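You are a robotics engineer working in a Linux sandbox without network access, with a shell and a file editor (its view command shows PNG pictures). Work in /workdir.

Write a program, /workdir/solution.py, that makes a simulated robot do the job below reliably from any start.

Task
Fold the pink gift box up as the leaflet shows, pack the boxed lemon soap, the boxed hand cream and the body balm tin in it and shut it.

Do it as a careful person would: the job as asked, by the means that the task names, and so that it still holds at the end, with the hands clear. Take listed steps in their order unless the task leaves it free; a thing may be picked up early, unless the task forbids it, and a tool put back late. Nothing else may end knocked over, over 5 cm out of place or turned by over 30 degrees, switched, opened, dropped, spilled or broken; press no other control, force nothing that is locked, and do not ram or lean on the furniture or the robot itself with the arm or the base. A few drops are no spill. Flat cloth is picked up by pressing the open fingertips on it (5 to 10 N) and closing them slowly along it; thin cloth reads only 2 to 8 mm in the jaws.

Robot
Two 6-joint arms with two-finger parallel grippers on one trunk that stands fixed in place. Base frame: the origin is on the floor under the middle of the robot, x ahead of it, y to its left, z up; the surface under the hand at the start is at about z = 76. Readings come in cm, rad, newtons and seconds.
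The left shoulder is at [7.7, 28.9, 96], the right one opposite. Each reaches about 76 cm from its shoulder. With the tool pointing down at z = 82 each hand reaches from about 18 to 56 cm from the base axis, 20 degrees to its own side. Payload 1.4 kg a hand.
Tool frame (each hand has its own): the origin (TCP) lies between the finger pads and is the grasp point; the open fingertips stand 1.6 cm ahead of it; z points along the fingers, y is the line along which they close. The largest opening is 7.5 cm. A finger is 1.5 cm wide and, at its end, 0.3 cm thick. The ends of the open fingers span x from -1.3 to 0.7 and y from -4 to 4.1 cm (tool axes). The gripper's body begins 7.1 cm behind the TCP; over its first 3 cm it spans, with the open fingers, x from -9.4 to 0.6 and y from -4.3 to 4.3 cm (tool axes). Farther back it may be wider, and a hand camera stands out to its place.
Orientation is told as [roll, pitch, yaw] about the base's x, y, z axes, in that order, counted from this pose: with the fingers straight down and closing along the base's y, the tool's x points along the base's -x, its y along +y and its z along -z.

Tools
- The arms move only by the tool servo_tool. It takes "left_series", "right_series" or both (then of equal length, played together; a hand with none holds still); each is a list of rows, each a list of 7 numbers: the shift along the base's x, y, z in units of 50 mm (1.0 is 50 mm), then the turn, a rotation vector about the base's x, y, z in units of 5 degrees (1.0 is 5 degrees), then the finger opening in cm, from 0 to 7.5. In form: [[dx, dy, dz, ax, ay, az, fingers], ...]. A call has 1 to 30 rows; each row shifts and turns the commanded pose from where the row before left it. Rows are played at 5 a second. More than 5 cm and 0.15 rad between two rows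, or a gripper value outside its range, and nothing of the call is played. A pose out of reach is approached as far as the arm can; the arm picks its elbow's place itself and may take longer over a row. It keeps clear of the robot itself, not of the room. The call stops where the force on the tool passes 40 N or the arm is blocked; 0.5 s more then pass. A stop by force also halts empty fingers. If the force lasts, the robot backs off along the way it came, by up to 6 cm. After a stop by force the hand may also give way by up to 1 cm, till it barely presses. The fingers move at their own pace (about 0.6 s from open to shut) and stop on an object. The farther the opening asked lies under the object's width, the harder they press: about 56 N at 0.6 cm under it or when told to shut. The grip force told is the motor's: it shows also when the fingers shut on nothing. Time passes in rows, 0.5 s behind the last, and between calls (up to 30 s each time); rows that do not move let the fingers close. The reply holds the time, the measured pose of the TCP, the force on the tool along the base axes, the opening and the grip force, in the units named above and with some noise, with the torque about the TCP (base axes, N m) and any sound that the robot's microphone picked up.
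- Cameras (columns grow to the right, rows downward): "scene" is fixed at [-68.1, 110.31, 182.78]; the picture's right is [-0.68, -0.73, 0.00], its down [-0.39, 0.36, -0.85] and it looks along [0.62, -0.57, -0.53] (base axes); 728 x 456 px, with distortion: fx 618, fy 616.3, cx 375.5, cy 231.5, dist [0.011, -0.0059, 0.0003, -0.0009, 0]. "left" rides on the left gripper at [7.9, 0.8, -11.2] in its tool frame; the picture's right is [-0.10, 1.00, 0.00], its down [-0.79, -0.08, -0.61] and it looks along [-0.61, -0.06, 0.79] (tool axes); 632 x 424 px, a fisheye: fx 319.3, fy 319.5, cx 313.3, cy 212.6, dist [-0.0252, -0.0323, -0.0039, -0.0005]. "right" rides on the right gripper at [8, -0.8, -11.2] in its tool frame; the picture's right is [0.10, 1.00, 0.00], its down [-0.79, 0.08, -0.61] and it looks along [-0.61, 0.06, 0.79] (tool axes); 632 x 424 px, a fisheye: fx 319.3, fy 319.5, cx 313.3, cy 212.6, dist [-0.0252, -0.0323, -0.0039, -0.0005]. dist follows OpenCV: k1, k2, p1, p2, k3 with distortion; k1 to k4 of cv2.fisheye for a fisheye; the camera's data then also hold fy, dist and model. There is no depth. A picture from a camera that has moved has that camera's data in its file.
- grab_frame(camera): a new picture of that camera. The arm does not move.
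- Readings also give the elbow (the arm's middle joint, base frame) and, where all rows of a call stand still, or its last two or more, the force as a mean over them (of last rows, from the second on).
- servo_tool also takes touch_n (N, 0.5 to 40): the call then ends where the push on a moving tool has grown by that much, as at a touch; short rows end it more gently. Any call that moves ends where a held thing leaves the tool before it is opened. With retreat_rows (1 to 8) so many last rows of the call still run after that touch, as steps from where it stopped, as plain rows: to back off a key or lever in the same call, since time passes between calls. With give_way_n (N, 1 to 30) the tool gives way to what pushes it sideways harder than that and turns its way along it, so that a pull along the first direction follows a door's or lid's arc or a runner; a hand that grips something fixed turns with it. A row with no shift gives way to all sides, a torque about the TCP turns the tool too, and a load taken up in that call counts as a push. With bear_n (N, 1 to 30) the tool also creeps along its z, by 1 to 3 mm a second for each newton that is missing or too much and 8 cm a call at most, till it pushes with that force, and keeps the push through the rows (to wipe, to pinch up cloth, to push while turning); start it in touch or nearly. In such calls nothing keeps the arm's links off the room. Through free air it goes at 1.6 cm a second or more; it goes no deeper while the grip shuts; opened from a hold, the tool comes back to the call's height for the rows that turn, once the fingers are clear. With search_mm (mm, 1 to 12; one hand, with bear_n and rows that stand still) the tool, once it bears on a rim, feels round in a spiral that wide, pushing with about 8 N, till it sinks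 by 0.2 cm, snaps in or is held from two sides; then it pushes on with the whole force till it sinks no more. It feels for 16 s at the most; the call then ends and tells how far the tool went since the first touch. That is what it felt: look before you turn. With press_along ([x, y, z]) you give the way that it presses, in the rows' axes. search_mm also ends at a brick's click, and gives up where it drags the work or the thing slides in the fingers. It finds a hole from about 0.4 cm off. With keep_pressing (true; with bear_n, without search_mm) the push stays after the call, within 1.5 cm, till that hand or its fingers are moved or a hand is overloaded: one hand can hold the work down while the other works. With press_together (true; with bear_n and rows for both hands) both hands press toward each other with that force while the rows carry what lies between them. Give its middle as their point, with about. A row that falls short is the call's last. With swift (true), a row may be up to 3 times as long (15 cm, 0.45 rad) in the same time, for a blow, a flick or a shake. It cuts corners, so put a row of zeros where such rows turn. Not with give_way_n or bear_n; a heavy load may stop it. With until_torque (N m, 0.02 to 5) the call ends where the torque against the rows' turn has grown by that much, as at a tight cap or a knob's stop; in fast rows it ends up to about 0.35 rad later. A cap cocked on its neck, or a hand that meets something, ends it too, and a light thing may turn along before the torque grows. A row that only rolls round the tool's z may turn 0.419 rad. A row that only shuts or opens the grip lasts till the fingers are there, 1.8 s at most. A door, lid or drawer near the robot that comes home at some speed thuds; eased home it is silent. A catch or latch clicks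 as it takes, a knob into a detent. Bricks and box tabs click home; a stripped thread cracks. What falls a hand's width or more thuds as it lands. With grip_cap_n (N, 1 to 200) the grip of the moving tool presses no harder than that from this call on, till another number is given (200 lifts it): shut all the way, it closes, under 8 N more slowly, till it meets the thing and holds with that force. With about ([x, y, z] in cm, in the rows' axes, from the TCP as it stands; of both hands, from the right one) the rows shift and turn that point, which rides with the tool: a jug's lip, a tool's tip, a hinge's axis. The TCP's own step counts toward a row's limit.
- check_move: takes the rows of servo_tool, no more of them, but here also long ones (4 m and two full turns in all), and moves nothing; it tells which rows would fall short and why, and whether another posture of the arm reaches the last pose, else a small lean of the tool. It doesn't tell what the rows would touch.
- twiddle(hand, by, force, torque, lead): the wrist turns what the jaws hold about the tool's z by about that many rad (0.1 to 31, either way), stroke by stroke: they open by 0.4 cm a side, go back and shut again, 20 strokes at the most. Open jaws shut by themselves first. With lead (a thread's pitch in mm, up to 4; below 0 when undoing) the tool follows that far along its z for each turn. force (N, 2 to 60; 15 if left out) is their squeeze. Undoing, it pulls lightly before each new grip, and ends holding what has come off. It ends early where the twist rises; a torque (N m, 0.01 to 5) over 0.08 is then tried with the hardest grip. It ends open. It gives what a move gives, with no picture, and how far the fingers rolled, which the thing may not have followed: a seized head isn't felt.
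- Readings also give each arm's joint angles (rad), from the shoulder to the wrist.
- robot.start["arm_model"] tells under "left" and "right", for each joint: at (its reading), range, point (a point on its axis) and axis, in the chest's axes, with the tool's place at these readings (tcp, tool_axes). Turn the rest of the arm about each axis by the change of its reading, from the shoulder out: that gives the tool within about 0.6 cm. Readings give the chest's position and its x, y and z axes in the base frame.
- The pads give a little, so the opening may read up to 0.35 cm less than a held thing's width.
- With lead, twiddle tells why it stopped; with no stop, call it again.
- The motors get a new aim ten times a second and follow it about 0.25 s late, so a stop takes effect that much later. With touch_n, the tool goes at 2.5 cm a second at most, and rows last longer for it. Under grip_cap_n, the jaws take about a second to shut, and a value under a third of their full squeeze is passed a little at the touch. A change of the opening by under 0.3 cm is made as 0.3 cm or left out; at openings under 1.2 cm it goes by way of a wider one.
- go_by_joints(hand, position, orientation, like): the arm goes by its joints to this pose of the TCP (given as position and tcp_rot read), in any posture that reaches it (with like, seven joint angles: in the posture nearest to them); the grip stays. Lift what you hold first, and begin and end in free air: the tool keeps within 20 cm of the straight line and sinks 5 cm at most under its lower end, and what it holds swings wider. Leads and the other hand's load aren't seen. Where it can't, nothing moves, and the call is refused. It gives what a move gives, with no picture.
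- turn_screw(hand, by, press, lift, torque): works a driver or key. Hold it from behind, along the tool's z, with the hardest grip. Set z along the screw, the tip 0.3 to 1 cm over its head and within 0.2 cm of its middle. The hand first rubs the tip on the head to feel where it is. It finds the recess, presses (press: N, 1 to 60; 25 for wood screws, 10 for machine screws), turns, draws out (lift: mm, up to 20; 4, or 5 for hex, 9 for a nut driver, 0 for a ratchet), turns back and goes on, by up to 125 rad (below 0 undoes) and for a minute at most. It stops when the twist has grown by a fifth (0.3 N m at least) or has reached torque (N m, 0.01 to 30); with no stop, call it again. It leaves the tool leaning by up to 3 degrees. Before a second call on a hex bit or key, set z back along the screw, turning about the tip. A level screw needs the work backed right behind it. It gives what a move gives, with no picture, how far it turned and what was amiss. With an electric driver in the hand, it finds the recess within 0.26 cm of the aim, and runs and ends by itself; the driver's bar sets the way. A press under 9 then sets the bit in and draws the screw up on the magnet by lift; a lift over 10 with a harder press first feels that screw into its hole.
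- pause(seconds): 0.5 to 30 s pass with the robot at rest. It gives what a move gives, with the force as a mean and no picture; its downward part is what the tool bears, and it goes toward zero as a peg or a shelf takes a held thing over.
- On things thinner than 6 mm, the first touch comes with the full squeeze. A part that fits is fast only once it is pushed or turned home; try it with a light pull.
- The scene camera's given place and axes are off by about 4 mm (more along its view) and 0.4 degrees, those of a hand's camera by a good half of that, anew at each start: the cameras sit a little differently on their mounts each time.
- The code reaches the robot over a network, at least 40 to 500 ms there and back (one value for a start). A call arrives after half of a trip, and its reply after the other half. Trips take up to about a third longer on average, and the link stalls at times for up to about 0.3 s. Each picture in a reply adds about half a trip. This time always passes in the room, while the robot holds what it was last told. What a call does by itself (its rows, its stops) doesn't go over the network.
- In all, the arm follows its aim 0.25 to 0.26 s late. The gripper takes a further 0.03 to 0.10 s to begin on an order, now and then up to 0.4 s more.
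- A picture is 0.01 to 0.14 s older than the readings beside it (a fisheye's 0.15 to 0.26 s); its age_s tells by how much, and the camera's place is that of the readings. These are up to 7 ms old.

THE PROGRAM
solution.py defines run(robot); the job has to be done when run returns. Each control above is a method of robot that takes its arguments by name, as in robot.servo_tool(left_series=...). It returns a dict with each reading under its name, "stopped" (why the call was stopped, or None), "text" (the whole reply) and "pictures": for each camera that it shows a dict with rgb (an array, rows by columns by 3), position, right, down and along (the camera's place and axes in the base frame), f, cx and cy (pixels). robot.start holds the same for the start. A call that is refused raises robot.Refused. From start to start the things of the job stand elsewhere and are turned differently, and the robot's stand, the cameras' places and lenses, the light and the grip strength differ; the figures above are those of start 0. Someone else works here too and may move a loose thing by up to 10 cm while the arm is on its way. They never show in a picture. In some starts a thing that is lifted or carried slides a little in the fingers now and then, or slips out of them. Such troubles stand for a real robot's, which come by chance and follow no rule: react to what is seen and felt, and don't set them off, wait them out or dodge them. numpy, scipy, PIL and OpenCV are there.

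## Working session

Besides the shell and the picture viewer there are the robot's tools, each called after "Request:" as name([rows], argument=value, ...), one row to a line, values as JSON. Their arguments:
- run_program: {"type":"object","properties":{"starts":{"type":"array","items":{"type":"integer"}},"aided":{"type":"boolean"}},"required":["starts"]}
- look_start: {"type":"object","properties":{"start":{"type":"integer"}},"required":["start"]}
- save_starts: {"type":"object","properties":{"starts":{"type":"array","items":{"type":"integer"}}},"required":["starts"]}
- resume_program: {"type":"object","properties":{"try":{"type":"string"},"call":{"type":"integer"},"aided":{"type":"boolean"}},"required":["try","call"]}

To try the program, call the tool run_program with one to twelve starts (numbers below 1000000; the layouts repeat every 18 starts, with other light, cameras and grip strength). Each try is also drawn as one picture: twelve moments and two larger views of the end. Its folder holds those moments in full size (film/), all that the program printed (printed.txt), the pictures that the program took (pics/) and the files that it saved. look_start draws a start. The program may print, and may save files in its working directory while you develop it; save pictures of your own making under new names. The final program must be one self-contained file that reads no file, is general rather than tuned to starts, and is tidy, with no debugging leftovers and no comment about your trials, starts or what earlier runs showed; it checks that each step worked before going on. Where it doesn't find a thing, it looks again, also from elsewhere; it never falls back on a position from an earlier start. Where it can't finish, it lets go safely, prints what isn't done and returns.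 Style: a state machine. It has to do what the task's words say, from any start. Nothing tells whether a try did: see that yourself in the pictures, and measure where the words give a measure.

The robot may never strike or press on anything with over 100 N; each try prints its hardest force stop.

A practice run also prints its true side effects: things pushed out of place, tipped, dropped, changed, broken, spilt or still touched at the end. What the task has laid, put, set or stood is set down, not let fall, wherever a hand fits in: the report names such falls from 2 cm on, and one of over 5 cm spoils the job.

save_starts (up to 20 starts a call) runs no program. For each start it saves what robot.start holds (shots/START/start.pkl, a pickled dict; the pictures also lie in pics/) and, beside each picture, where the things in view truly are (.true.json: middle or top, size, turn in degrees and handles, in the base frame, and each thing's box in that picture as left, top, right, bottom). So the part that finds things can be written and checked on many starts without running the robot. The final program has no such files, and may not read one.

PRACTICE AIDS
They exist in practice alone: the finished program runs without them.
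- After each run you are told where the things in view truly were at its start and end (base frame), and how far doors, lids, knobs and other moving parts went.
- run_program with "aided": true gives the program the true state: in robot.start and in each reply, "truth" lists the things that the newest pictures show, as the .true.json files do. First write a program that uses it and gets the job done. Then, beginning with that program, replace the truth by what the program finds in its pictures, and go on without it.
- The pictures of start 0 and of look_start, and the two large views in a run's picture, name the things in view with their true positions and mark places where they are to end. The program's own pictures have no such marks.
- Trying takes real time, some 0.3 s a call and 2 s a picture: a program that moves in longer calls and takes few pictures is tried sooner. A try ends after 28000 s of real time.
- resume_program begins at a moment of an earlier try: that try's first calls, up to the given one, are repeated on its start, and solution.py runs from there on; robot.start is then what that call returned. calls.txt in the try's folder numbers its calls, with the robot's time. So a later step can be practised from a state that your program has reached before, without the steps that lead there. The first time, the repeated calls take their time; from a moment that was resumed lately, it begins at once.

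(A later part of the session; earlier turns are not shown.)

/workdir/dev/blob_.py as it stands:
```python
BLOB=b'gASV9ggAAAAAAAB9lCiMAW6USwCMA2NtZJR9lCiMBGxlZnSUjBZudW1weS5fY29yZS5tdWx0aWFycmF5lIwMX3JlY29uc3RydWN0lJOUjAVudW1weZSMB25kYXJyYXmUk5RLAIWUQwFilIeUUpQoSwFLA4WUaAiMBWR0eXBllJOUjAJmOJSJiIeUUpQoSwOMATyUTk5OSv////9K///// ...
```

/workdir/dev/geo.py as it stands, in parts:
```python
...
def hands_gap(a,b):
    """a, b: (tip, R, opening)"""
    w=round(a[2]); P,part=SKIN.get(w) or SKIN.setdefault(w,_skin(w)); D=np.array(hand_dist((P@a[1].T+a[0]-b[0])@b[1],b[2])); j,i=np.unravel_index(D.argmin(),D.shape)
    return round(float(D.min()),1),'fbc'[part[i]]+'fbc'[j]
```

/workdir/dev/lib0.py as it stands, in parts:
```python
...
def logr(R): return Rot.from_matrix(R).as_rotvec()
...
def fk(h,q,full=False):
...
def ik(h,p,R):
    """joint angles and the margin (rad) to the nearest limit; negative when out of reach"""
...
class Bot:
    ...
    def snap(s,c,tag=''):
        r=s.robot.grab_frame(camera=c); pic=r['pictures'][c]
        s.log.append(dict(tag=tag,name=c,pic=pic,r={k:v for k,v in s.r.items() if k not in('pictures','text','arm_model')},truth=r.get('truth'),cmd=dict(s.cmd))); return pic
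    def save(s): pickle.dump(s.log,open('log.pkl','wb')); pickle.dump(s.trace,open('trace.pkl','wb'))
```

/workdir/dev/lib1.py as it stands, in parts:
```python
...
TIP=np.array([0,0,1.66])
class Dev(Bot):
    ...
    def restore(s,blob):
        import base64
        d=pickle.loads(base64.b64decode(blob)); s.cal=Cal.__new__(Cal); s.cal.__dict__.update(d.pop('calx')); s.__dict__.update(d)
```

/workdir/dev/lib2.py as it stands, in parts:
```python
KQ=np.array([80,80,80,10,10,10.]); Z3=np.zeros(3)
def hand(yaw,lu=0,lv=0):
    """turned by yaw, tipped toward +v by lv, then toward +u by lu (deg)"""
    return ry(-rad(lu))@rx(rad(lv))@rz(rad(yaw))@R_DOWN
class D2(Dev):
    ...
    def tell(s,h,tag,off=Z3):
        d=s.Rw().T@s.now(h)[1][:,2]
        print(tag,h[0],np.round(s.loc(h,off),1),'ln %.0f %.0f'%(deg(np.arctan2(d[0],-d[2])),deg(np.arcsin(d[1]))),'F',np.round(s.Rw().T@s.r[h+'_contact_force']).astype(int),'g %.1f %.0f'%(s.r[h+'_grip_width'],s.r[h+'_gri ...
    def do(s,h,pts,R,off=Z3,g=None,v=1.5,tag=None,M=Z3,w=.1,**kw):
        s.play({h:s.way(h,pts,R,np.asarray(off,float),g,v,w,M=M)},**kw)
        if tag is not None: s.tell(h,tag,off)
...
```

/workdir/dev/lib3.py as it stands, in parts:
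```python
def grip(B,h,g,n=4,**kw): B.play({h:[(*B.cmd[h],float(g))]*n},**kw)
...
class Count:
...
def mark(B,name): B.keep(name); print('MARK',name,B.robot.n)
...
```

```bash
cd /workdir/dev
cat > t3.py <<'E'
import sys; exec(open('lib0.py').read()); exec(open('lib1.py').read()); exec(open('lib2.py').read()); exec(open('geo.py').read())
c=np.array([32,-15,76.])
def chk(h,p,R,F):
    q,m=ik(h,c+p-R@TIP,R); _,_,P,Z=fk(h,q,True); d=(np.cross(Z,(c+p-P)/100)@F)/KQ; a,b=fk(h,q),fk(h,q+d); return round(m,2),round(np.linalg.norm(a[0]-b[0]),1),round(np.linalg.norm(logr(a[1]@b[1].T)),2)
for ul,ll in ((-2.5,0),(-2.5,12),(-5,0)):
  for yaw,lu,lv in ((0,0,30),(0,0,40),(30,0,30),(60,0,30),(90,0,35),(90,-15,20),(45,-10,30),(0,-10,25),(-30,0,40)):
    for ur in (6.5,):
        R=hand(yaw,lu,lv); p=np.array([ur,8.25,5.5]); print(ul,ll,(yaw,lu,lv),hands_gap((np.array([ul,8.3,2.5]),hand(0,ll),1),(p,R,0)),chk('right',p,R,np.array([0,2,-20.])))
E
python3 t3.py
```

```text
-2.5 0 (0, 0, 30) (-1.0, 'bb') (np.float64(0.97), np.float64(6.9), np.float64(0.21))
-2.5 0 (0, 0, 40) (-1.0, 'bf') (np.float64(0.88), np.float64(7.6), np.float64(0.25))
-2.5 0 (30, 0, 30) (-1.1, 'bb') (np.float64(0.96), np.float64(6.4), np.float64(0.19))
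-2.5 0 (60, 0, 30) (-1.4, 'bb') (np.float64(0.98), np.float64(6.5), np.float64(0.19))
-2.5 0 (90, 0, 35) (-1.6, 'bb') (np.float64(1.0), np.float64(7.8), np.float64(0.25))
-2.5 0 (90, -15, 20) (-0.8, 'bb') (np.float64(0.51), np.float64(5.0), np.float64(0.07))
-2.5 0 (45, -10, 30) (-1.0, 'bf') (np.float64(0.72), np.float64(5.9), np.float64(0.15))
-2.5 0 (0, -10, 25) (-0.8, 'bc') (np.float64(0.66), np.float64(6.3), np.float64(0.17))
-2.5 0 (-30, 0, 40) (-0.7, 'bf') (np.float64(0.87), np.float64(8.1), np.float64(0.29))
-2.5 12 (0, 0, 30) (-0.0, 'bc') (np.float64(0.97), np.float64(6.9), np.float64(0.21))
-2.5 12 (0, 0, 40) (0.3, 'ff') (np.float64(0.88), np.float64(7.6), np.float64(0.25))
-2.5 12 (30, 0, 30) (-0.6, 'bb') (np.float64(0.96), np.float64(6.4), np.float64(0.19))
-2.5 12 (60, 0, 30) (-1.4, 'bb') (np.float64(0.98), np.float64(6.5), np.float64(0.19))
-2.5 12 (90, 0, 35) (-1.6, 'bb') (np.float64(1.0), np.float64(7.8), np.float64(0.25))
-2.5 12 (90, -15, 20) (-0.3, 'bb') (np.float64(0.51), np.float64(5.0), np.float64(0.07))
-2.5 12 (45, -10, 30) (0.1, 'bb') (np.float64(0.72), np.float64(5.9), np.float64(0.15))
-2.5 12 (0, -10, 25) (-0.7, 'bc') (np.float64(0.66), np.float64(6.3), np.float64(0.17))
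-2.5 12 (-30, 0, 40) (-1.1, 'bc') (np.float64(0.87), np.float64(8.1), np.float64(0.29))
-5 0 (0, 0, 30) (0.1, 'bc') (np.float64(0.97), np.float64(6.9), np.float64(0.21))
-5 0 (0, 0, 40) (1.2, 'bf') (np.float64(0.88), np.float64(7.6), np.float64(0.25))
-5 0 (30, 0, 30) (0.1, 'bb') (np.float64(0.96), np.float64(6.4), np.float64(0.19))
-5 0 (60, 0, 30) (-0.5, 'bb') (np.float64(0.98), np.float64(6.5), np.float64(0.19))
-5 0 (90, 0, 35) (-1.2, 'bb') (np.float64(1.0), np.float64(7.8), np.float64(0.25))
-5 0 (90, -15, 20) (0.1, 'bb') (np.float64(0.51), np.float64(5.0), np.float64(0.07))
-5 0 (45, -10, 30) (0.5, 'bb') (np.float64(0.72), np.float64(5.9), np.float64(0.15))
-5 0 (0, -10, 25) (-0.7, 'bc') (np.float64(0.66), np.float64(6.3), np.float64(0.17))
-5 0 (-30, 0, 40) (-1.1, 'bc') (np.float64(0.87), np.float64(8.1), np.float64(0.29))
```

```bash
cd /workdir/dev; cat > e26.py <<'E'
def run(robot):
    B=D2(Count(robot,333)); B.restore(BLOB); h='left'
    grip(B,h,0,2,grip_cap_n=10); B.tell(h,'cap')
    R=hand(0,-26); B.do(h,[([-4,8.3,3.2],[-3,0,0],hand(0,-12)),([-5.5,8.3,3.2],[-3,0,0],R)],None,v=.6,w=.06,tag='lean')
    for z,F in ((2.4,4),(2,9),(1.6,15),(1.4,22)): B.do(h,[([-5.5,8.3,z],[0,0,-F])],R,M=np.array([0,.1*F,0]),v=.4,tag=z)
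    B.snap('right'); grip(B,h,3,grip_cap_n=200); B.do(h,[[-5.5,8.3,8]],hand(0,-10),tag='off'); B.snap(h); mark(B,'s7'); B.save()
E
python3 blob.py 43 s6; ./mk.sh lib0.py lib1.py lib2.py lib3.py lib4.py blob_.py e26.py && python3 mock.py 2>&1 | cut -c1-150 | head -20
```

```text
built
mock ok 8 calls
```

```bash
cd /workdir; ls; ls dev
```

```text
__pycache__
dev
pics
runs
shots
solution.py
start0
tab.py
blob.py
blob_.py
e1.py
e10.py
e11.py
e12.py
e13.py
e14.py
e15.py
e16.py
e17.py
e18.py
e19.py
e2.py
e20.py
e21.py
e22.py
e23.py
e24.py
e25.py
e26.py
e3.py
e4.py
e5.py
e6.py
e7.py
e8.py
e9.py
fing.py
fit0.py
fit1.py
fit2.py
fit3.py
geo.py
kin.py
kq.py
leaf.py
lib0.py
lib1.py
lib2.py
lib3.py
lib4.py
mk.sh
mock.py
t1.py
t2.py
t3.py
top.py
util.py
```

```bash
cd /workdir/dev; cat lib2.py lib3.py lib4.py e26.py
```

```text
KQ=np.array([80,80,80,10,10,10.]); Z3=np.zeros(3)
def hand(yaw,lu=0,lv=0):
    """turned by yaw, tipped toward +v by lv, then toward +u by lu (deg)"""
    return ry(-rad(lu))@rx(rad(lv))@rz(rad(yaw))@R_DOWN
class D2(Dev):
    def __init__(s,robot): Dev.__init__(s,robot); s.dq={h:np.zeros(6) for h in HANDS}
    def Rw(s): return rz(s.box[2]-np.pi)
    def P(s,p): return np.r_[s.box[:2],TABLE]+s.Rw()@np.asarray(p,float)
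    def now(s,h):
        q=ik(h,*read_pose(s.r,h))[0]; p,R=s.cal.true(h,q,g=grav(h,q)-KQ*(ik(h,*s.cmd[h])[0]-q)); return p+R@TIP,R
    def aim(s,h):
        q=ik(h,*s.cmd[h])[0]-s.dq[h]; p,R=s.cal.true(h,q,g=grav(h,q)-KQ*s.dq[h]); return p+R@TIP,R
    def loc(s,h,off=Z3): p,R=s.now(h); return s.Rw().T@(p+R@off-np.r_[s.box[:2],TABLE])
    def tb(s):
        b=[t for t in s.r['truth'] if t['name']=='pink gift box']
        return np.r_[b[0]['centre'][:2],rad(b[0]['yaw'])] if b else None
    def sync(s):
        t=s.tb()
        if t is not None: s.box=t+[-0.4,0.5,rad(1.0)]
        else: print('no truth')
    def way(s,h,pts,R,off=Z3,g=None,v=1.5,w=0.1,dq=None,M=Z3):
        """pts: p or (p,F) or (p,F,R) in the work frame; F is what the finger exerts"""
        out=[]; p0,R0=s.aim(h); p0=p0+R0@off; d0=s.dq[h]; g=s.g[h] if g is None else g; x=s.cal.x[h]
        for e in pts:
            e=(e,) if np.ndim(e[0])==0 else e
            p1=s.P(e[0]); F=s.Rw()@(np.asarray(e[1],float) if len(e)>1 else Z3); R1=s.Rw()@(e[2] if len(e)>2 else R)
            _,_,P,Z=fk(h,ik(h,p1-R1@(off+TIP),R1)[0],True); d1=(np.cross(Z,(p1-P)/100)@F+Z@(s.Rw()@M))/KQ if dq is None else dq; a=logr(R1@R0.T)
            n=int(np.ceil(max(np.linalg.norm(p1-p0)/v,np.linalg.norm(a)/w+np.linalg.norm(d1-d0)/0.04,1e-6)))
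            g0=g; g1=e[3] if len(e)>3 else g
            for k in range(1,n+1):
                t=k/n; g=g0+(g1-g0)*t; Rk=rv(a*t)@R0; d=d0+(d1-d0)*t; q,m=ik(h,p0+(p1-p0)*t-Rk@(off+TIP),Rk); q=q-x[:6]-x[6:12]*(grav(h,q)-KQ*d)+d
                if m<0 or min((q-LIM[:,0]).min(),(LIM[:,1]-q).min())<0.01: print('REACH',h,e[0],deg(q),m)
                out.append((*fk(h,q),g))
            a,b=fk(h,q),fk(h,q-d); gp=np.linalg.norm(a[0]-b[0]),np.linalg.norm(logr(a[1]@b[1].T))
            if gp[0]>9 or gp[1]>.3: print('REACH gap',h,e[0],np.round(gp,2))
            p0,R0,d0=p1,R1,d1
        s.dq[h]=d0
        return out
    def tell(s,h,tag,off=Z3):
        d=s.Rw().T@s.now(h)[1][:,2]
        print(tag,h[0],np.round(s.loc(h,off),1),'ln %.0f %.0f'%(deg(np.arctan2(d[0],-d[2])),deg(np.arcsin(d[1]))),'F',np.round(s.Rw().T@s.r[h+'_contact_force']).astype(int),'g %.1f %.0f'%(s.r[h+'_grip_width'],s.r[h+'_gripper_force']),s.ang())
    def do(s,h,pts,R,off=Z3,g=None,v=1.5,tag=None,M=Z3,w=.1,**kw):
        s.play({h:s.way(h,pts,R,np.asarray(off,float),g,v,w,M=M)},**kw)
        if tag is not None: s.tell(h,tag,off)
    def follow(s,h,pts,R,off=Z3,tol=.2,n=3,v=.7,tag=None,g=None):
        off=np.asarray(off,float)
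        for i,p in enumerate(list(pts)+[pts[-1]]*n):
            p,Ri=p if len(p)==2 else (p,R)
            if i>=len(pts) and np.linalg.norm(s.loc(h,off)-p)<tol: break
            d=ik(h,*s.cmd[h])[0]-ik(h,*read_pose(s.r,h))[0]; d*=min(1,1/(np.abs(d/rad([5,7,6,13,13,13])).max()+1e-9))
            s.play({h:s.way(h,[p],Ri,off,g,v,dq=d)})
            if tag is not None and tag.endswith('+'): s.tell(h,tag,off)
        if tag is not None and not tag.endswith('+'): s.tell(h,tag+str(i),off)
    def fly(s,h,p,R,g=None,**kw): s.dq[h]=np.zeros(6); return Dev.fly(s,h,p,R,g,**kw)
    def over(s,h,p,R,off=Z3,g=None): R=s.Rw()@R; s.fly(h,s.P(p)-R@off,R,g)
    def up(s,h,z=12): p=s.loc(h); s.do(h,[[p[0],p[1],z]],s.Rw().T@s.aim(h)[1],v=3)
    def hold(s,h,u,v,R,P=22,z0=8,tag=None):
        if z0: s.over(h,[u,v,z0],R,g=0)
        s.do(h,[[u,v,1.2]]*(z0>0)+[([u,v,.3],[0,0,-P])],R,v=2.5,tag=tag)
    def drag(s,h,x,y,P=6,n=2):
        for i in range(n):
            R=s.Rw().T@s.aim(h)[1]; d=s.Rw().T@np.r_[np.array([x,y])-s.box[:2],0]; p=s.loc(h); f=unit(d)*P*.7-[0,0,P]; p[2]=.3
            if np.linalg.norm(d)<.5: break
            s.do(h,[(p,[0,0,-P]),(p,f),(p+d,f),(p+d,[0,0,-P])],R,v=1); s.sync(); s.tell(h,'drag')
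    def ang(s):
        T=s.r['truth']; b=[t for t in T if t['name']=='pink gift box']
        nm=lambda n:''.join({'right':'N','left':'F'}.get(w,w[0]) for w in n[14:].split())
        return ' '.join(sorted(f"{nm(t['name'])}={t['now']:.0f}" for t in T if 'now' in t and abs(t['now'])>=1))+(f" |{b[0]['centre'][0]},{b[0]['centre'][1]},{b[0]['yaw']:.0f},t{b[0]['tilt']:.0f}" if b else '')
UP=np.array([0,0,1.])
def arc(hinge,out,L,a,Fr,Ft,drop=0):
    a=rad(a); er=np.cos(a)*out+np.sin(a)*UP; et=-np.sin(a)*out+np.cos(a)*UP
    return hinge+L*er-drop*UP,Ft*et-Fr*er

def pinch(B,h,edge,out,yaw,cap=14,P=24,steps=(8,14,20),gap=.7):
    ax=np.cross(out,UP); Rt=lambda t:rv(rad(t)*ax)@hand(yaw); fy=np.sign(Rt(0)[:,1]@out); A=lambda w:np.array([0,-fy*(w/2+.27),0])
    pa=edge+out*(gap-7.77); R=Rt(-2)
    B.over(h,pa+6*UP,R,A(7.5),7.5); B.follow(h,[pa+1.2*UP],R,A(7.5),v=2); B.do(h,[(pa+.27*UP,-6*UP)],R,A(7.5),v=.4,M=-.15*ax)
    pa=B.loc(h,A(7.5)); B.do(h,[(pa,-P*UP)],R,A(7.5),M=-.35*ax)
    B.play({h:[(*B.cmd[h],0.)]*6},grip_cap_n=cap); w=B.r[h+'_grip_width']; B.tell(h,'shut',A(w))
    for t in steps:
        B.do(h,[(B.loc(h,A(w))*[1,1,0]+pa*UP,-P*UP)],Rt(t),A(w),M=.3*ax,w=.03); w=B.r[h+'_grip_width']; B.tell(h,t,A(w))
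    B.r=B.robot.pause(seconds=3)
    B.do(h,[pa+.3*UP,pa+6*UP],Rt(t),A(7.5),g=7.5,v=2,tag='off',grip_cap_n=200); B.sync()
def side(B,h,sg,v,a0,th=10):
    R=hand(-90*SIDE[h],-th*sg,-30*SIDE[h]); fy=np.sign(R[0,1]*sg); off=np.array([0.3,3.75*fy,0]); out=np.array([sg,0,0.]); H=np.array([9.15*sg,v,0])
    at=lambda r,z:H+r*out+[0,0,z]
    B.over(h,at(6.,7),R,off,7.5); B.follow(h,[at(6.,.8)],R,off,v=2)
    for a in (25,40,55): B.do(h,[arc(H,out,5.14,a,4,4,1.3)],R,off,v=.7,tag=a)
    B.follow(h,[at(r,3.5) for r in (1,0,-.8)],R,off,tag='f+')
    B.do(h,[at(2,3.5)],R,off,tag='free'); B.up(h)
def tipat(H,e0,n0,r,a,R):
    a=rad(a); er=np.cos(a)*e0+np.sin(a)*n0; et=-np.sin(a)*e0+np.cos(a)*n0; t=R.T@et
    return H+r*er-(.135+.6*abs(t[0])+.27*abs(t[1]))*et
X=np.array([1.,0,0]); Y=np.array([0,1.,0])
def ear(B,h,su,sv,sig=82,last=165,tag=''):
    c,s_=np.cos(rad(sig)),np.sin(rad(sig)); er=su*c*X+s_*UP; et=-su*s_*X+c*UP; H=np.array([9.15*su,8.35*sv,.13])+2.2*er
    Ra=lambda a:hand(50*sv,np.interp(a,[0,90,160],[25,5,-10] if su<0 else [-10,0,15]),-20*sv)
    if su<0 and sv<0: Ra=lambda a:hand(np.interp(a,[0,90],[-68,-50]),np.interp(a,[0,90,160],[13,3,-10]),np.interp(a,[0,90],[0,15]))
    T=lambda a,r=4.8:(tipat(H,sv*Y,et,r,a,Ra(a)),Ra(a))
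    p,R=T(-15); B.over(h,p+6*UP,R,g=0); B.do(h,[p],R,v=2)
    B.follow(h,[T(k) for k in (0,20,45,70,95,120,140,155,last)],R,tag=tag,n=1,v=1)
    B.do(h,[(T(k)[0],Z3,T(k)[1]) for k in np.linspace(last,65,5)],R,tag='free')
    p,R=T(65); B.do(h,[p+7*UP],R,v=2.5)
def grip(B,h,g,n=4,**kw): B.play({h:[(*B.cmd[h],float(g))]*n},**kw)
def wait(B,t): B.r=B.robot.pause(seconds=t)
def turn_ear(B,h,su,sv,last=152,r=4.3,z=3.2):
    H=np.array([9.15*su,8.35*sv,z]); d=lambda e:np.cos(rad(e))*sv*Y-np.sin(rad(e))*su*X
    Ra=lambda e:hand(-90*su*sv+e*su*sv); T=lambda e:(H+r*d(e),Z3,Ra(e)); e0=0 if su>0 else 32
    p=H+4*d(0)+.8*su*X
    B.over(h,p+6*UP,Ra(e0),g=7.5); B.follow(h,[p],Ra(e0),v=2,tol=.4,n=2)
    B.do(h,[T(e0)],None,g=0,v=.8); grip(B,h,0,2); B.tell(h,'shut')
    B.do(h,[T(e) for e in np.linspace(e0,90,8)[1:]],None)
    B.do(h,[T(e) for e in np.linspace(90,last,7)[1:]],None,tag='end'); wait(B,4)
    B.do(h,[T(e) for e in np.linspace(last,80,7)[1:]],None)
    grip(B,h,3); B.do(h,[T(80)[0]+6*UP],Ra(80),v=2.5,tag='free')
def carry(B,h,su,v,goal):
    R=hand(-90*SIDE[h]); p=np.array([9.15*su,v,3.])
    B.over(h,p+[su,0,6],R,g=7.5); B.follow(h,[p],R,v=2,tol=.4,n=2); grip(B,h,0); B.tell(h,'pinched'); return R,p
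def chain(f,b,r=3.6,k=.65):
    """outer face of the inner wall: (inward, up) from the front hinge on the table"""
    d=lambda a:np.array([-np.cos(rad(a)),np.sin(rad(a))])
    return np.array([0,.13])+5.1*d(f)+.7*d(f+min(k*b,45+b/4))+r*d(f+b)-.135*d(f+b+90)
def rollpose(f,b,u,F,w=None,t=50,r=2.8):
    Bp=chain(f,b,r); A=np.array([-.135-2.4*np.cos(rad(f)),2.4])
    if w is None: w=np.linalg.norm(Bp-A); t=deg(np.arctan2(*(Bp-A)[::-1]))
    c=Bp-w/2*np.array([np.cos(rad(t)),np.sin(rad(t))])
    return (np.array([u,8.65-c[0],c[1]]),np.array([0,-F[0],F[1]]),hand(0,0,-max(t,0)),float(w))
class Count:
    def __init__(s,r,n): s._r=r; s.n=n; s.start=r.start
    def __getattr__(s,k): s.n+=1; return getattr(s._r,k)
def mark(B,name): B.keep(name); print('MARK',name,B.robot.n)
def overfold(B,h,su,a0,P=22):
    sd=SIDE[h]; R=hand(-90*sd,15,-20*sd) if su<0 else hand(-20*sd,0,-15*sd); H=np.array([9.15*su,4*sd,.13]); T=lambda a,r=4:tipat(H,su*X,UP,r,a,R)
    p=T(a0-8,4.2)*[1,1,0]+su*X; B.over(h,p+8*UP,R,g=0); B.do(h,[p+2.5*UP],R)
    B.follow(h,[T(k) for k in np.linspace(a0,135,4)],R,n=0); B.do(h,[(T(146),[-5*su,2*-sd,-P])],R,tag='press',v=.5)
    B.do(h,[T(k) for k in np.linspace(135,75,5)],R,tag='free'); B.up(h,12)
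def move_box(B,h,su,v,goal):
    R,p=carry(B,h,su,v,None); B.box=np.array(goal,float); B.follow(h,[p],R,v=1.5,tag='moved'); grip(B,h,4); B.up(h,10); B.sync()
def park(B,h): B.up(h,9.5); B.fly(h,[27,10 if h=='left' else -34,92],hand(0))
def holdb(B,h,v,P=20,u=0): B.hold(h,u,v,hand(-90*SIDE[h],0,-35*SIDE[h]),P,z0=10); B.sync()
def tr(B,name):
    t=[t['now'] for t in B.r['truth'] if t['name']=='pink gift box '+name]; return t[0] if t else 148
def overfold2(B,h,su,a0,target=151,P=21):
    sd=SIDE[h]; R=hand(-90*sd,15,-20*sd) if su<0 else hand(-20*sd,0,-10*sd); H=np.array([9.15*su,3*sd,.13]); T=lambda a,r=4.4:tipat(H,su*X,UP,r,a,R)
    p=T(a0-10,4.2)*[1,1,0]+su*X; Ru=R if su<0 else hand(-20*sd,14,-10*sd); B.over(h,p+8*UP,Ru,g=0); B.do(h,[p+3.6*UP],R)
    B.follow(h,[T(k) for k in np.linspace(a0,132,4)],R,n=0); F=np.array([9 if su<0 else -6,2*-sd,-P]); B.do(h,[(T(143),F)],R,tag='press',v=.5); o=[]
    for i in range(25):
        d=B.loc(h)-T(0,0)*[1,1,0]-.13*UP; a=deg(np.arctan2(d[2],d[0]*su)); t=tr(B,'right side' if su<0 else 'left side'); o.append(f'{a:.0f}/{t:.0f}/{np.hypot(d[0],d[2]):.1f}')
        if t>=target: break
        B.do(h,[(T(min(t+3,target+2)),F)],R)
    print(*o); B.do(h,[T(k) for k in np.linspace(138,75,5)],R,tag='free'); B.do(h,[T(75)+6*UP],Ru)
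def overfold3(B,h,su,a0,P=15):
    sd=SIDE[h]; R=hand(-90*sd,15,-20*sd) if su<0 else hand(-20*sd,0,-10*sd); H=np.array([9.15*su,3*sd,.13]); T=lambda a,r=4.4:tipat(H,su*X,UP,r,a,R)
    p=T(a0-10,4.2)*[1,1,0]+su*X; Ru=R if su<0 else hand(-20*sd,14,-10*sd); B.over(h,p+8*UP,Ru,g=0); B.do(h,[p+3*UP],R)
    B.follow(h,[T(k) for k in np.linspace(a0,132,4)],R,n=0); F=np.array([6 if su<0 else -5,2*-sd,-P]); B.do(h,[(T(143),F)],R,tag='press',v=.5); wait(B,6); B.tell(h,'dwell')
    B.do(h,[T(k) for k in np.linspace(138,75,5)],R,tag='free'); B.do(h,[T(75)+6*UP],Ru)
def dirv(a): return np.array([0,np.cos(rad(a)),np.sin(rad(a))])
def iwpt(f,b,r,u=0,k=.55): return np.array([u,8.65,.135])+5.1*dirv(f)+.7*dirv(f+min(k*b,45+b/4))+r*dirv(f+b)
def fork(f,b,u,zA=3.6,r=3.,Mb=22,Mf=20):
    A=np.array([u,8.65,.135])+zA*dirv(f)+.2*dirv(f-90); Bp=iwpt(f,b,r,u)+.135*dirv(f+b-90); 
    if Bp[2]<A[2]: A=np.array([u,8.65,.135])+(Bp[2]-.135)*dirv(f)+.2*dirv(f-90); zA=Bp[2]-.135
    d=Bp-A; w=np.linalg.norm(d); t=deg(np.arctan2(d[2],-d[1]))
    Fb=Mb/(r+.4)*dirv(f+b+90); Fa=max(0,Mf-np.cross(Bp-[u,8.65,.135],Fb)[0])/zA*dirv(f+90); c=(A+Bp)/2
    return c,Fa+Fb,hand(0,0,-t),float(w),(np.cross(A-c,Fa)+np.cross(Bp-c,Fb))/100
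def track(B,h,c,F,R,w,M=Z3,tag=None,gain=.6,v=.5):
    b=getattr(B,'bias',Z3); B.do(h,[(c+b,F,R,w)],None,M=M,v=v,w=.06); e=c-B.loc(h); B.bias=b+gain*e*[0,1,1]
    if tag is not None: print(tag,'e',np.round(e[1:],1),'t%.0f/%.0f'%(deg(np.arcsin(R[1,2])),deg(np.arcsin((B.Rw().T@B.now(h)[1])[1,2]))),'w%.1f/%.1f'%(w,B.r[h+'_grip_width']),' '.join(x for x in B.ang().split() if 'be=' not in x))
def prefold(B,h,u=-3,w=3.5):
    R=hand(0,0,-35); A=np.array([0,w/2,0])*np.sign(R[1,1]); holdb(B,'right',-2); B.over(h,[u,21,5],R,A,w)
    B.follow(h,[[u,20.4,.45]],R,A,v=2)
    B.do(h,[([u,19.6,.25],[0,0,-1]),([u,18.6,.25],[0,-3,0])],R,A,v=.5,tag='under')
    E=lambda f,d:(iwpt(f,14,4.93,u)-d*dirv(55),2.2*dirv(f+97)-1.5*dirv(f+7))
    B.do(h,[E(10,1.3),E(22,1.6),E(34,2.1),E(42,2.4)],R,A,v=.7,tag='raised')
    T=lambda f,b,F=Z3:(iwpt(f,b,2.5,u),F,hand(0,0,f+b-90),0.)
    B.do(h,[T(42,14,2*dirv(140))],R,v=.3); grip(B,h,0,2); B.tell(h,'pinched'); M=np.array([.22,0,0])
    B.do(h,[T(55,18),T(66,22)],None,M=M,tag='66'); wait(B,3)
    B.do(h,[T(50,42),T(30,72,-2*UP),T(10,102,-6*UP)],None,M=M,tag='102'); wait(B,4)
    B.do(h,[T(20,82),T(33,58)],None); grip(B,h,5); B.do(h,[iwpt(33,58,7.5,u)],hand(0,0,-10),tag='free')
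def approach(B,h,u,f0=30,w=7.5):
    R=hand(0,0,-48); A=np.array([0,w/2,0])*np.sign(R[1,1]); Q=lambda f,r,F=0:(np.array([u,8.65,.135])+r*dirv(f)+.2*dirv(f-90),F*dirv(f+90))
    B.do(h,[([u,17,9],Z3,hand(0,0,-25),w),([u,16.5,4],Z3,hand(0,0,-42),w)],R,A,v=2); B.follow(h,[Q(f0-12,6.2)[0]],R,A,v=1.5,n=1)
    B.do(h,[Q(f0-10,4.4)],R,A,v=.7,tag='in')
    R=hand(0,0,-54); B.do(h,[Q(f0+10,4.2,2.5),Q(55,4,4.5),Q(70,3.8,5.5)],R,A,v=.6,tag='70')
    for f in (80,86,88): B.follow(h,[Q(f,3.6)[0]],R,A,n=0,tag='f%d'%f)
def run(robot):
    B=D2(Count(robot,333)); B.restore(BLOB); h='left'
    grip(B,h,0,2,grip_cap_n=10); B.tell(h,'cap')
    R=hand(0,-26); B.do(h,[([-4,8.3,3.2],[-3,0,0],hand(0,-12)),([-5.5,8.3,3.2],[-3,0,0],R)],None,v=.6,w=.06,tag='lean')
    for z,F in ((2.4,4),(2,9),(1.6,15),(1.4,22)): B.do(h,[([-5.5,8.3,z],[0,0,-F])],R,M=np.array([0,.1*F,0]),v=.4,tag=z)
    B.snap('right'); grip(B,h,3,grip_cap_n=200); B.do(h,[[-5.5,8.3,8]],hand(0,-10),tag='off'); B.snap(h); mark(B,'s7'); B.save()
```

Request:
resume_program(try="043_start5", call=333, aided=true)

```text
start 5: the program ran to its end; ended at 737 s after 10 calls; force stops 0; side effects: gb box is still touched; picture: runs/044_start5/film.png
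truly, at the start (base frame, cm): pink gift box middle [35.7, -5.3, 76.1], turned -178.0 degrees; boxed lemon soap middle [58.9, 0.0, 78.3], turned -98.0 degrees; pink gift box inside top [35.7, -5.4, 76.3], turned -178.0 degrees; boxed hand cream middle [56.5, -13.8, 78.3], turned -98.0 degrees; body balm tin middle [54.4, -26.2, 78.2], turned -100.0 degrees; pink gift box right front ear middle [23.5, 5.5, 76.1], turned to -0.0 degrees (shut 90.0, open 0.0); pink gift box back wall middle [36.2, -16.5, 76.1], turned to -0.0 degrees (shut 90.0, open 0.0); pink gift box lid middle [36.6, -27.2, 76.1], turned to 0.0 degrees (shut 90.0, open 0.0); pink gift box front wall middle [35.2, 6.0, 76.1], turned to -0.0 degrees (shut 90.0, open 0.0); pink gift box wall top middle [35.1, 8.8, 76.1], turned to -0.0 degrees (shut 90.0, open 0.0); pink gift box right side middle [24.0, -5.8, 76.1], turned to 0.0 degrees (shut 90.0, open 0.0); pink gift box right lid wing middle [26.0, -28.0, 76.1], turned to 0.0 degrees (shut 90.0, open 0.0); pink gift box right back ear middle [24.5, -16.9, 76.1], turned to 0.0 degrees (shut 90.0, open 0.0); pink gift box inner wall middle [35.0, 11.7, 76.1], turned to -0.0 degrees (shut 90.0, open 0.0); pink gift box left lid wing middle [47.3, -27.0, 76.1], turned to 0.0 degrees (shut 90.0, open 0.0); pink gift box left back ear middle [47.9, -15.9, 76.1], turned to 0.0 degrees (shut 90.0, open 0.0)
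truly, at the end (base frame, cm): pink gift box middle [32.1, -14.8, 76.1], turned 180.0 degrees; boxed lemon soap middle [58.9, 0.0, 78.3], turned -98.0 degrees; pink gift box inside top [32.1, -14.9, 76.3], turned 180.0 degrees; boxed hand cream middle [56.5, -13.8, 78.3], turned -98.0 degrees; body balm tin middle [54.4, -26.2, 78.2], turned -100.0 degrees; pink gift box right front ear middle [25.8, -6.4, 78.8], turned to 89.6 degrees (shut 90.0, open 0.0); pink gift box wall top middle [32.1, -6.4, 81.3], turned to 76.1 degrees (shut 90.0, open 0.0); pink gift box inner wall middle [32.1, -6.8, 78.9], turned to 102.8 degrees (shut 90.0, open 0.0); pink gift box front wall middle [32.1, -6.1, 78.7], turned to 89.6 degrees (shut 90.0, open 0.0); pink gift box right back ear middle [25.7, -23.5, 78.7], turned to 80.8 degrees (shut 90.0, open 0.0); pink gift box back wall middle [32.1, -26.0, 76.1], turned to 0.2 degrees (shut 90.0, open 0.0); pink gift box left back ear middle [38.5, -23.6, 78.7], turned to 79.8 degrees (shut 90.0, open 0.0); pink gift box right side middle [22.9, -14.8, 78.7], turned to 88.9 degrees (shut 90.0, open 0.0); pink gift box left side middle [41.3, -14.8, 78.7], turned to 88.9 degrees (shut 90.0, open 0.0); pink gift box left front ear middle [38.4, -6.4, 78.8], turned to 89.6 degrees (shut 90.0, open 0.0); pink gift box lid middle [32.1, -36.7, 76.2], turned to -0.2 degrees (shut 90.0, open 0.0)
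truly, parts that move: pink gift box right front ear turns from 90 (shut) to 0 (open) degrees: -0 at the start, -0 to 93.2 on the way, 89.6 at the end; pink gift box back wall turns from 90 (shut) to 0 (open) degrees: -0 at the start, -0 to 0.2 on the way, 0.2 at the end; pink gift box lid turns from 90 (shut) to 0 (open) degrees: 0 at the start, -0.2 to 0 on the way, -0.2 at the end; pink gift box front wall turns from 90 (shut) to 0 (open) degrees: -0 at the start, -0 to 90.6 on the way, 89.6 at the end; pink gift box wall top turns from 90 (shut) to 0 (open) degrees: -0 at the start, -0 to 81.1 on the way, 76.1 at the end; pink gift box right side turns from 90 (shut) to 0 (open) degrees: 0 at the start, 0 to 88.9 on the way, 88.9 at the end; pink gift box right lid wing turns from 90 (shut) to 0 (open) degrees: 0 at the start, 0 to 0.2 on the way, 0.2 at the end; pink gift box right back ear turns from 90 (shut) to 0 (open) degrees: 0 at the start, 0 to 80.8 on the way, 80.8 at the end
cap l [-2.1  7.8  3.2] ln 0 -2 F [0 1 7] g 0.9 13 Fbe=80 Ffe=90 Fs=88 Nbe=81 Nfe=90 Ns=88 fw=90 iw=121 wt=55 |32.1,-14.8,180,t0
lean l [-2.4  7.7  3.4] ln -19 -2 F [6 0 3] g 0.9 13 Fbe=80 Ffe=90 Fs=88 Nbe=81 Nfe=90 Ns=88 fw=90 iw=120 wt=57 |32.1,-14.8,180,t0
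2.4 l [-2.5  7.7  3.5] ln -20 -3 F [ 9 -3  9] g 0.9 14 Fbe=80 Ffe=90 Fs=88 Nbe=81 Nfe=90 Ns=88 fw=90 iw=120 wt=58 |32.1,-14.8,180,t0
2 l [-2.7  7.6  3.4] ln -22 -4 F [ 7 -2 14] g 1.0 13 Fbe=80 Ffe=90 Fs=88 Nbe=81 Nfe=90 Ns=88 fw=90 iw=120 wt=58 |32.1,-14.8,180,t0
1.6 l [-3.3  7.6  2.3] ln -23 -4 F [ 5  0 16] g 1.0 11 Fbe=80 Ffe=90 Fs=88 Nbe=81 Nfe=90 Ns=88 fw=90 iw=120 wt=59 |32.1,-14.8,180,t0
1.4 l [-3.3  7.6  2.2] ln -23 -4 F [ 6 -1 24] g 1.0 10 Fbe=80 Ffe=90 Fs=88 Nbe=81 Nfe=90 Ns=88 fw=90 iw=119 wt=60 |32.1,-14.8,180,t0
TEXT heard: click, click
off l [-5.3  8.5  7.2] ln -11 0 F [ 2 -3  0] g 3.0 0 Fbe=80 Ffe=90 Fs=89 Nbe=81 Nfe=90 Ns=89 fw=90 iw=103 wt=76 |32.1,-14.8,180,t0
MARK s7 343
```

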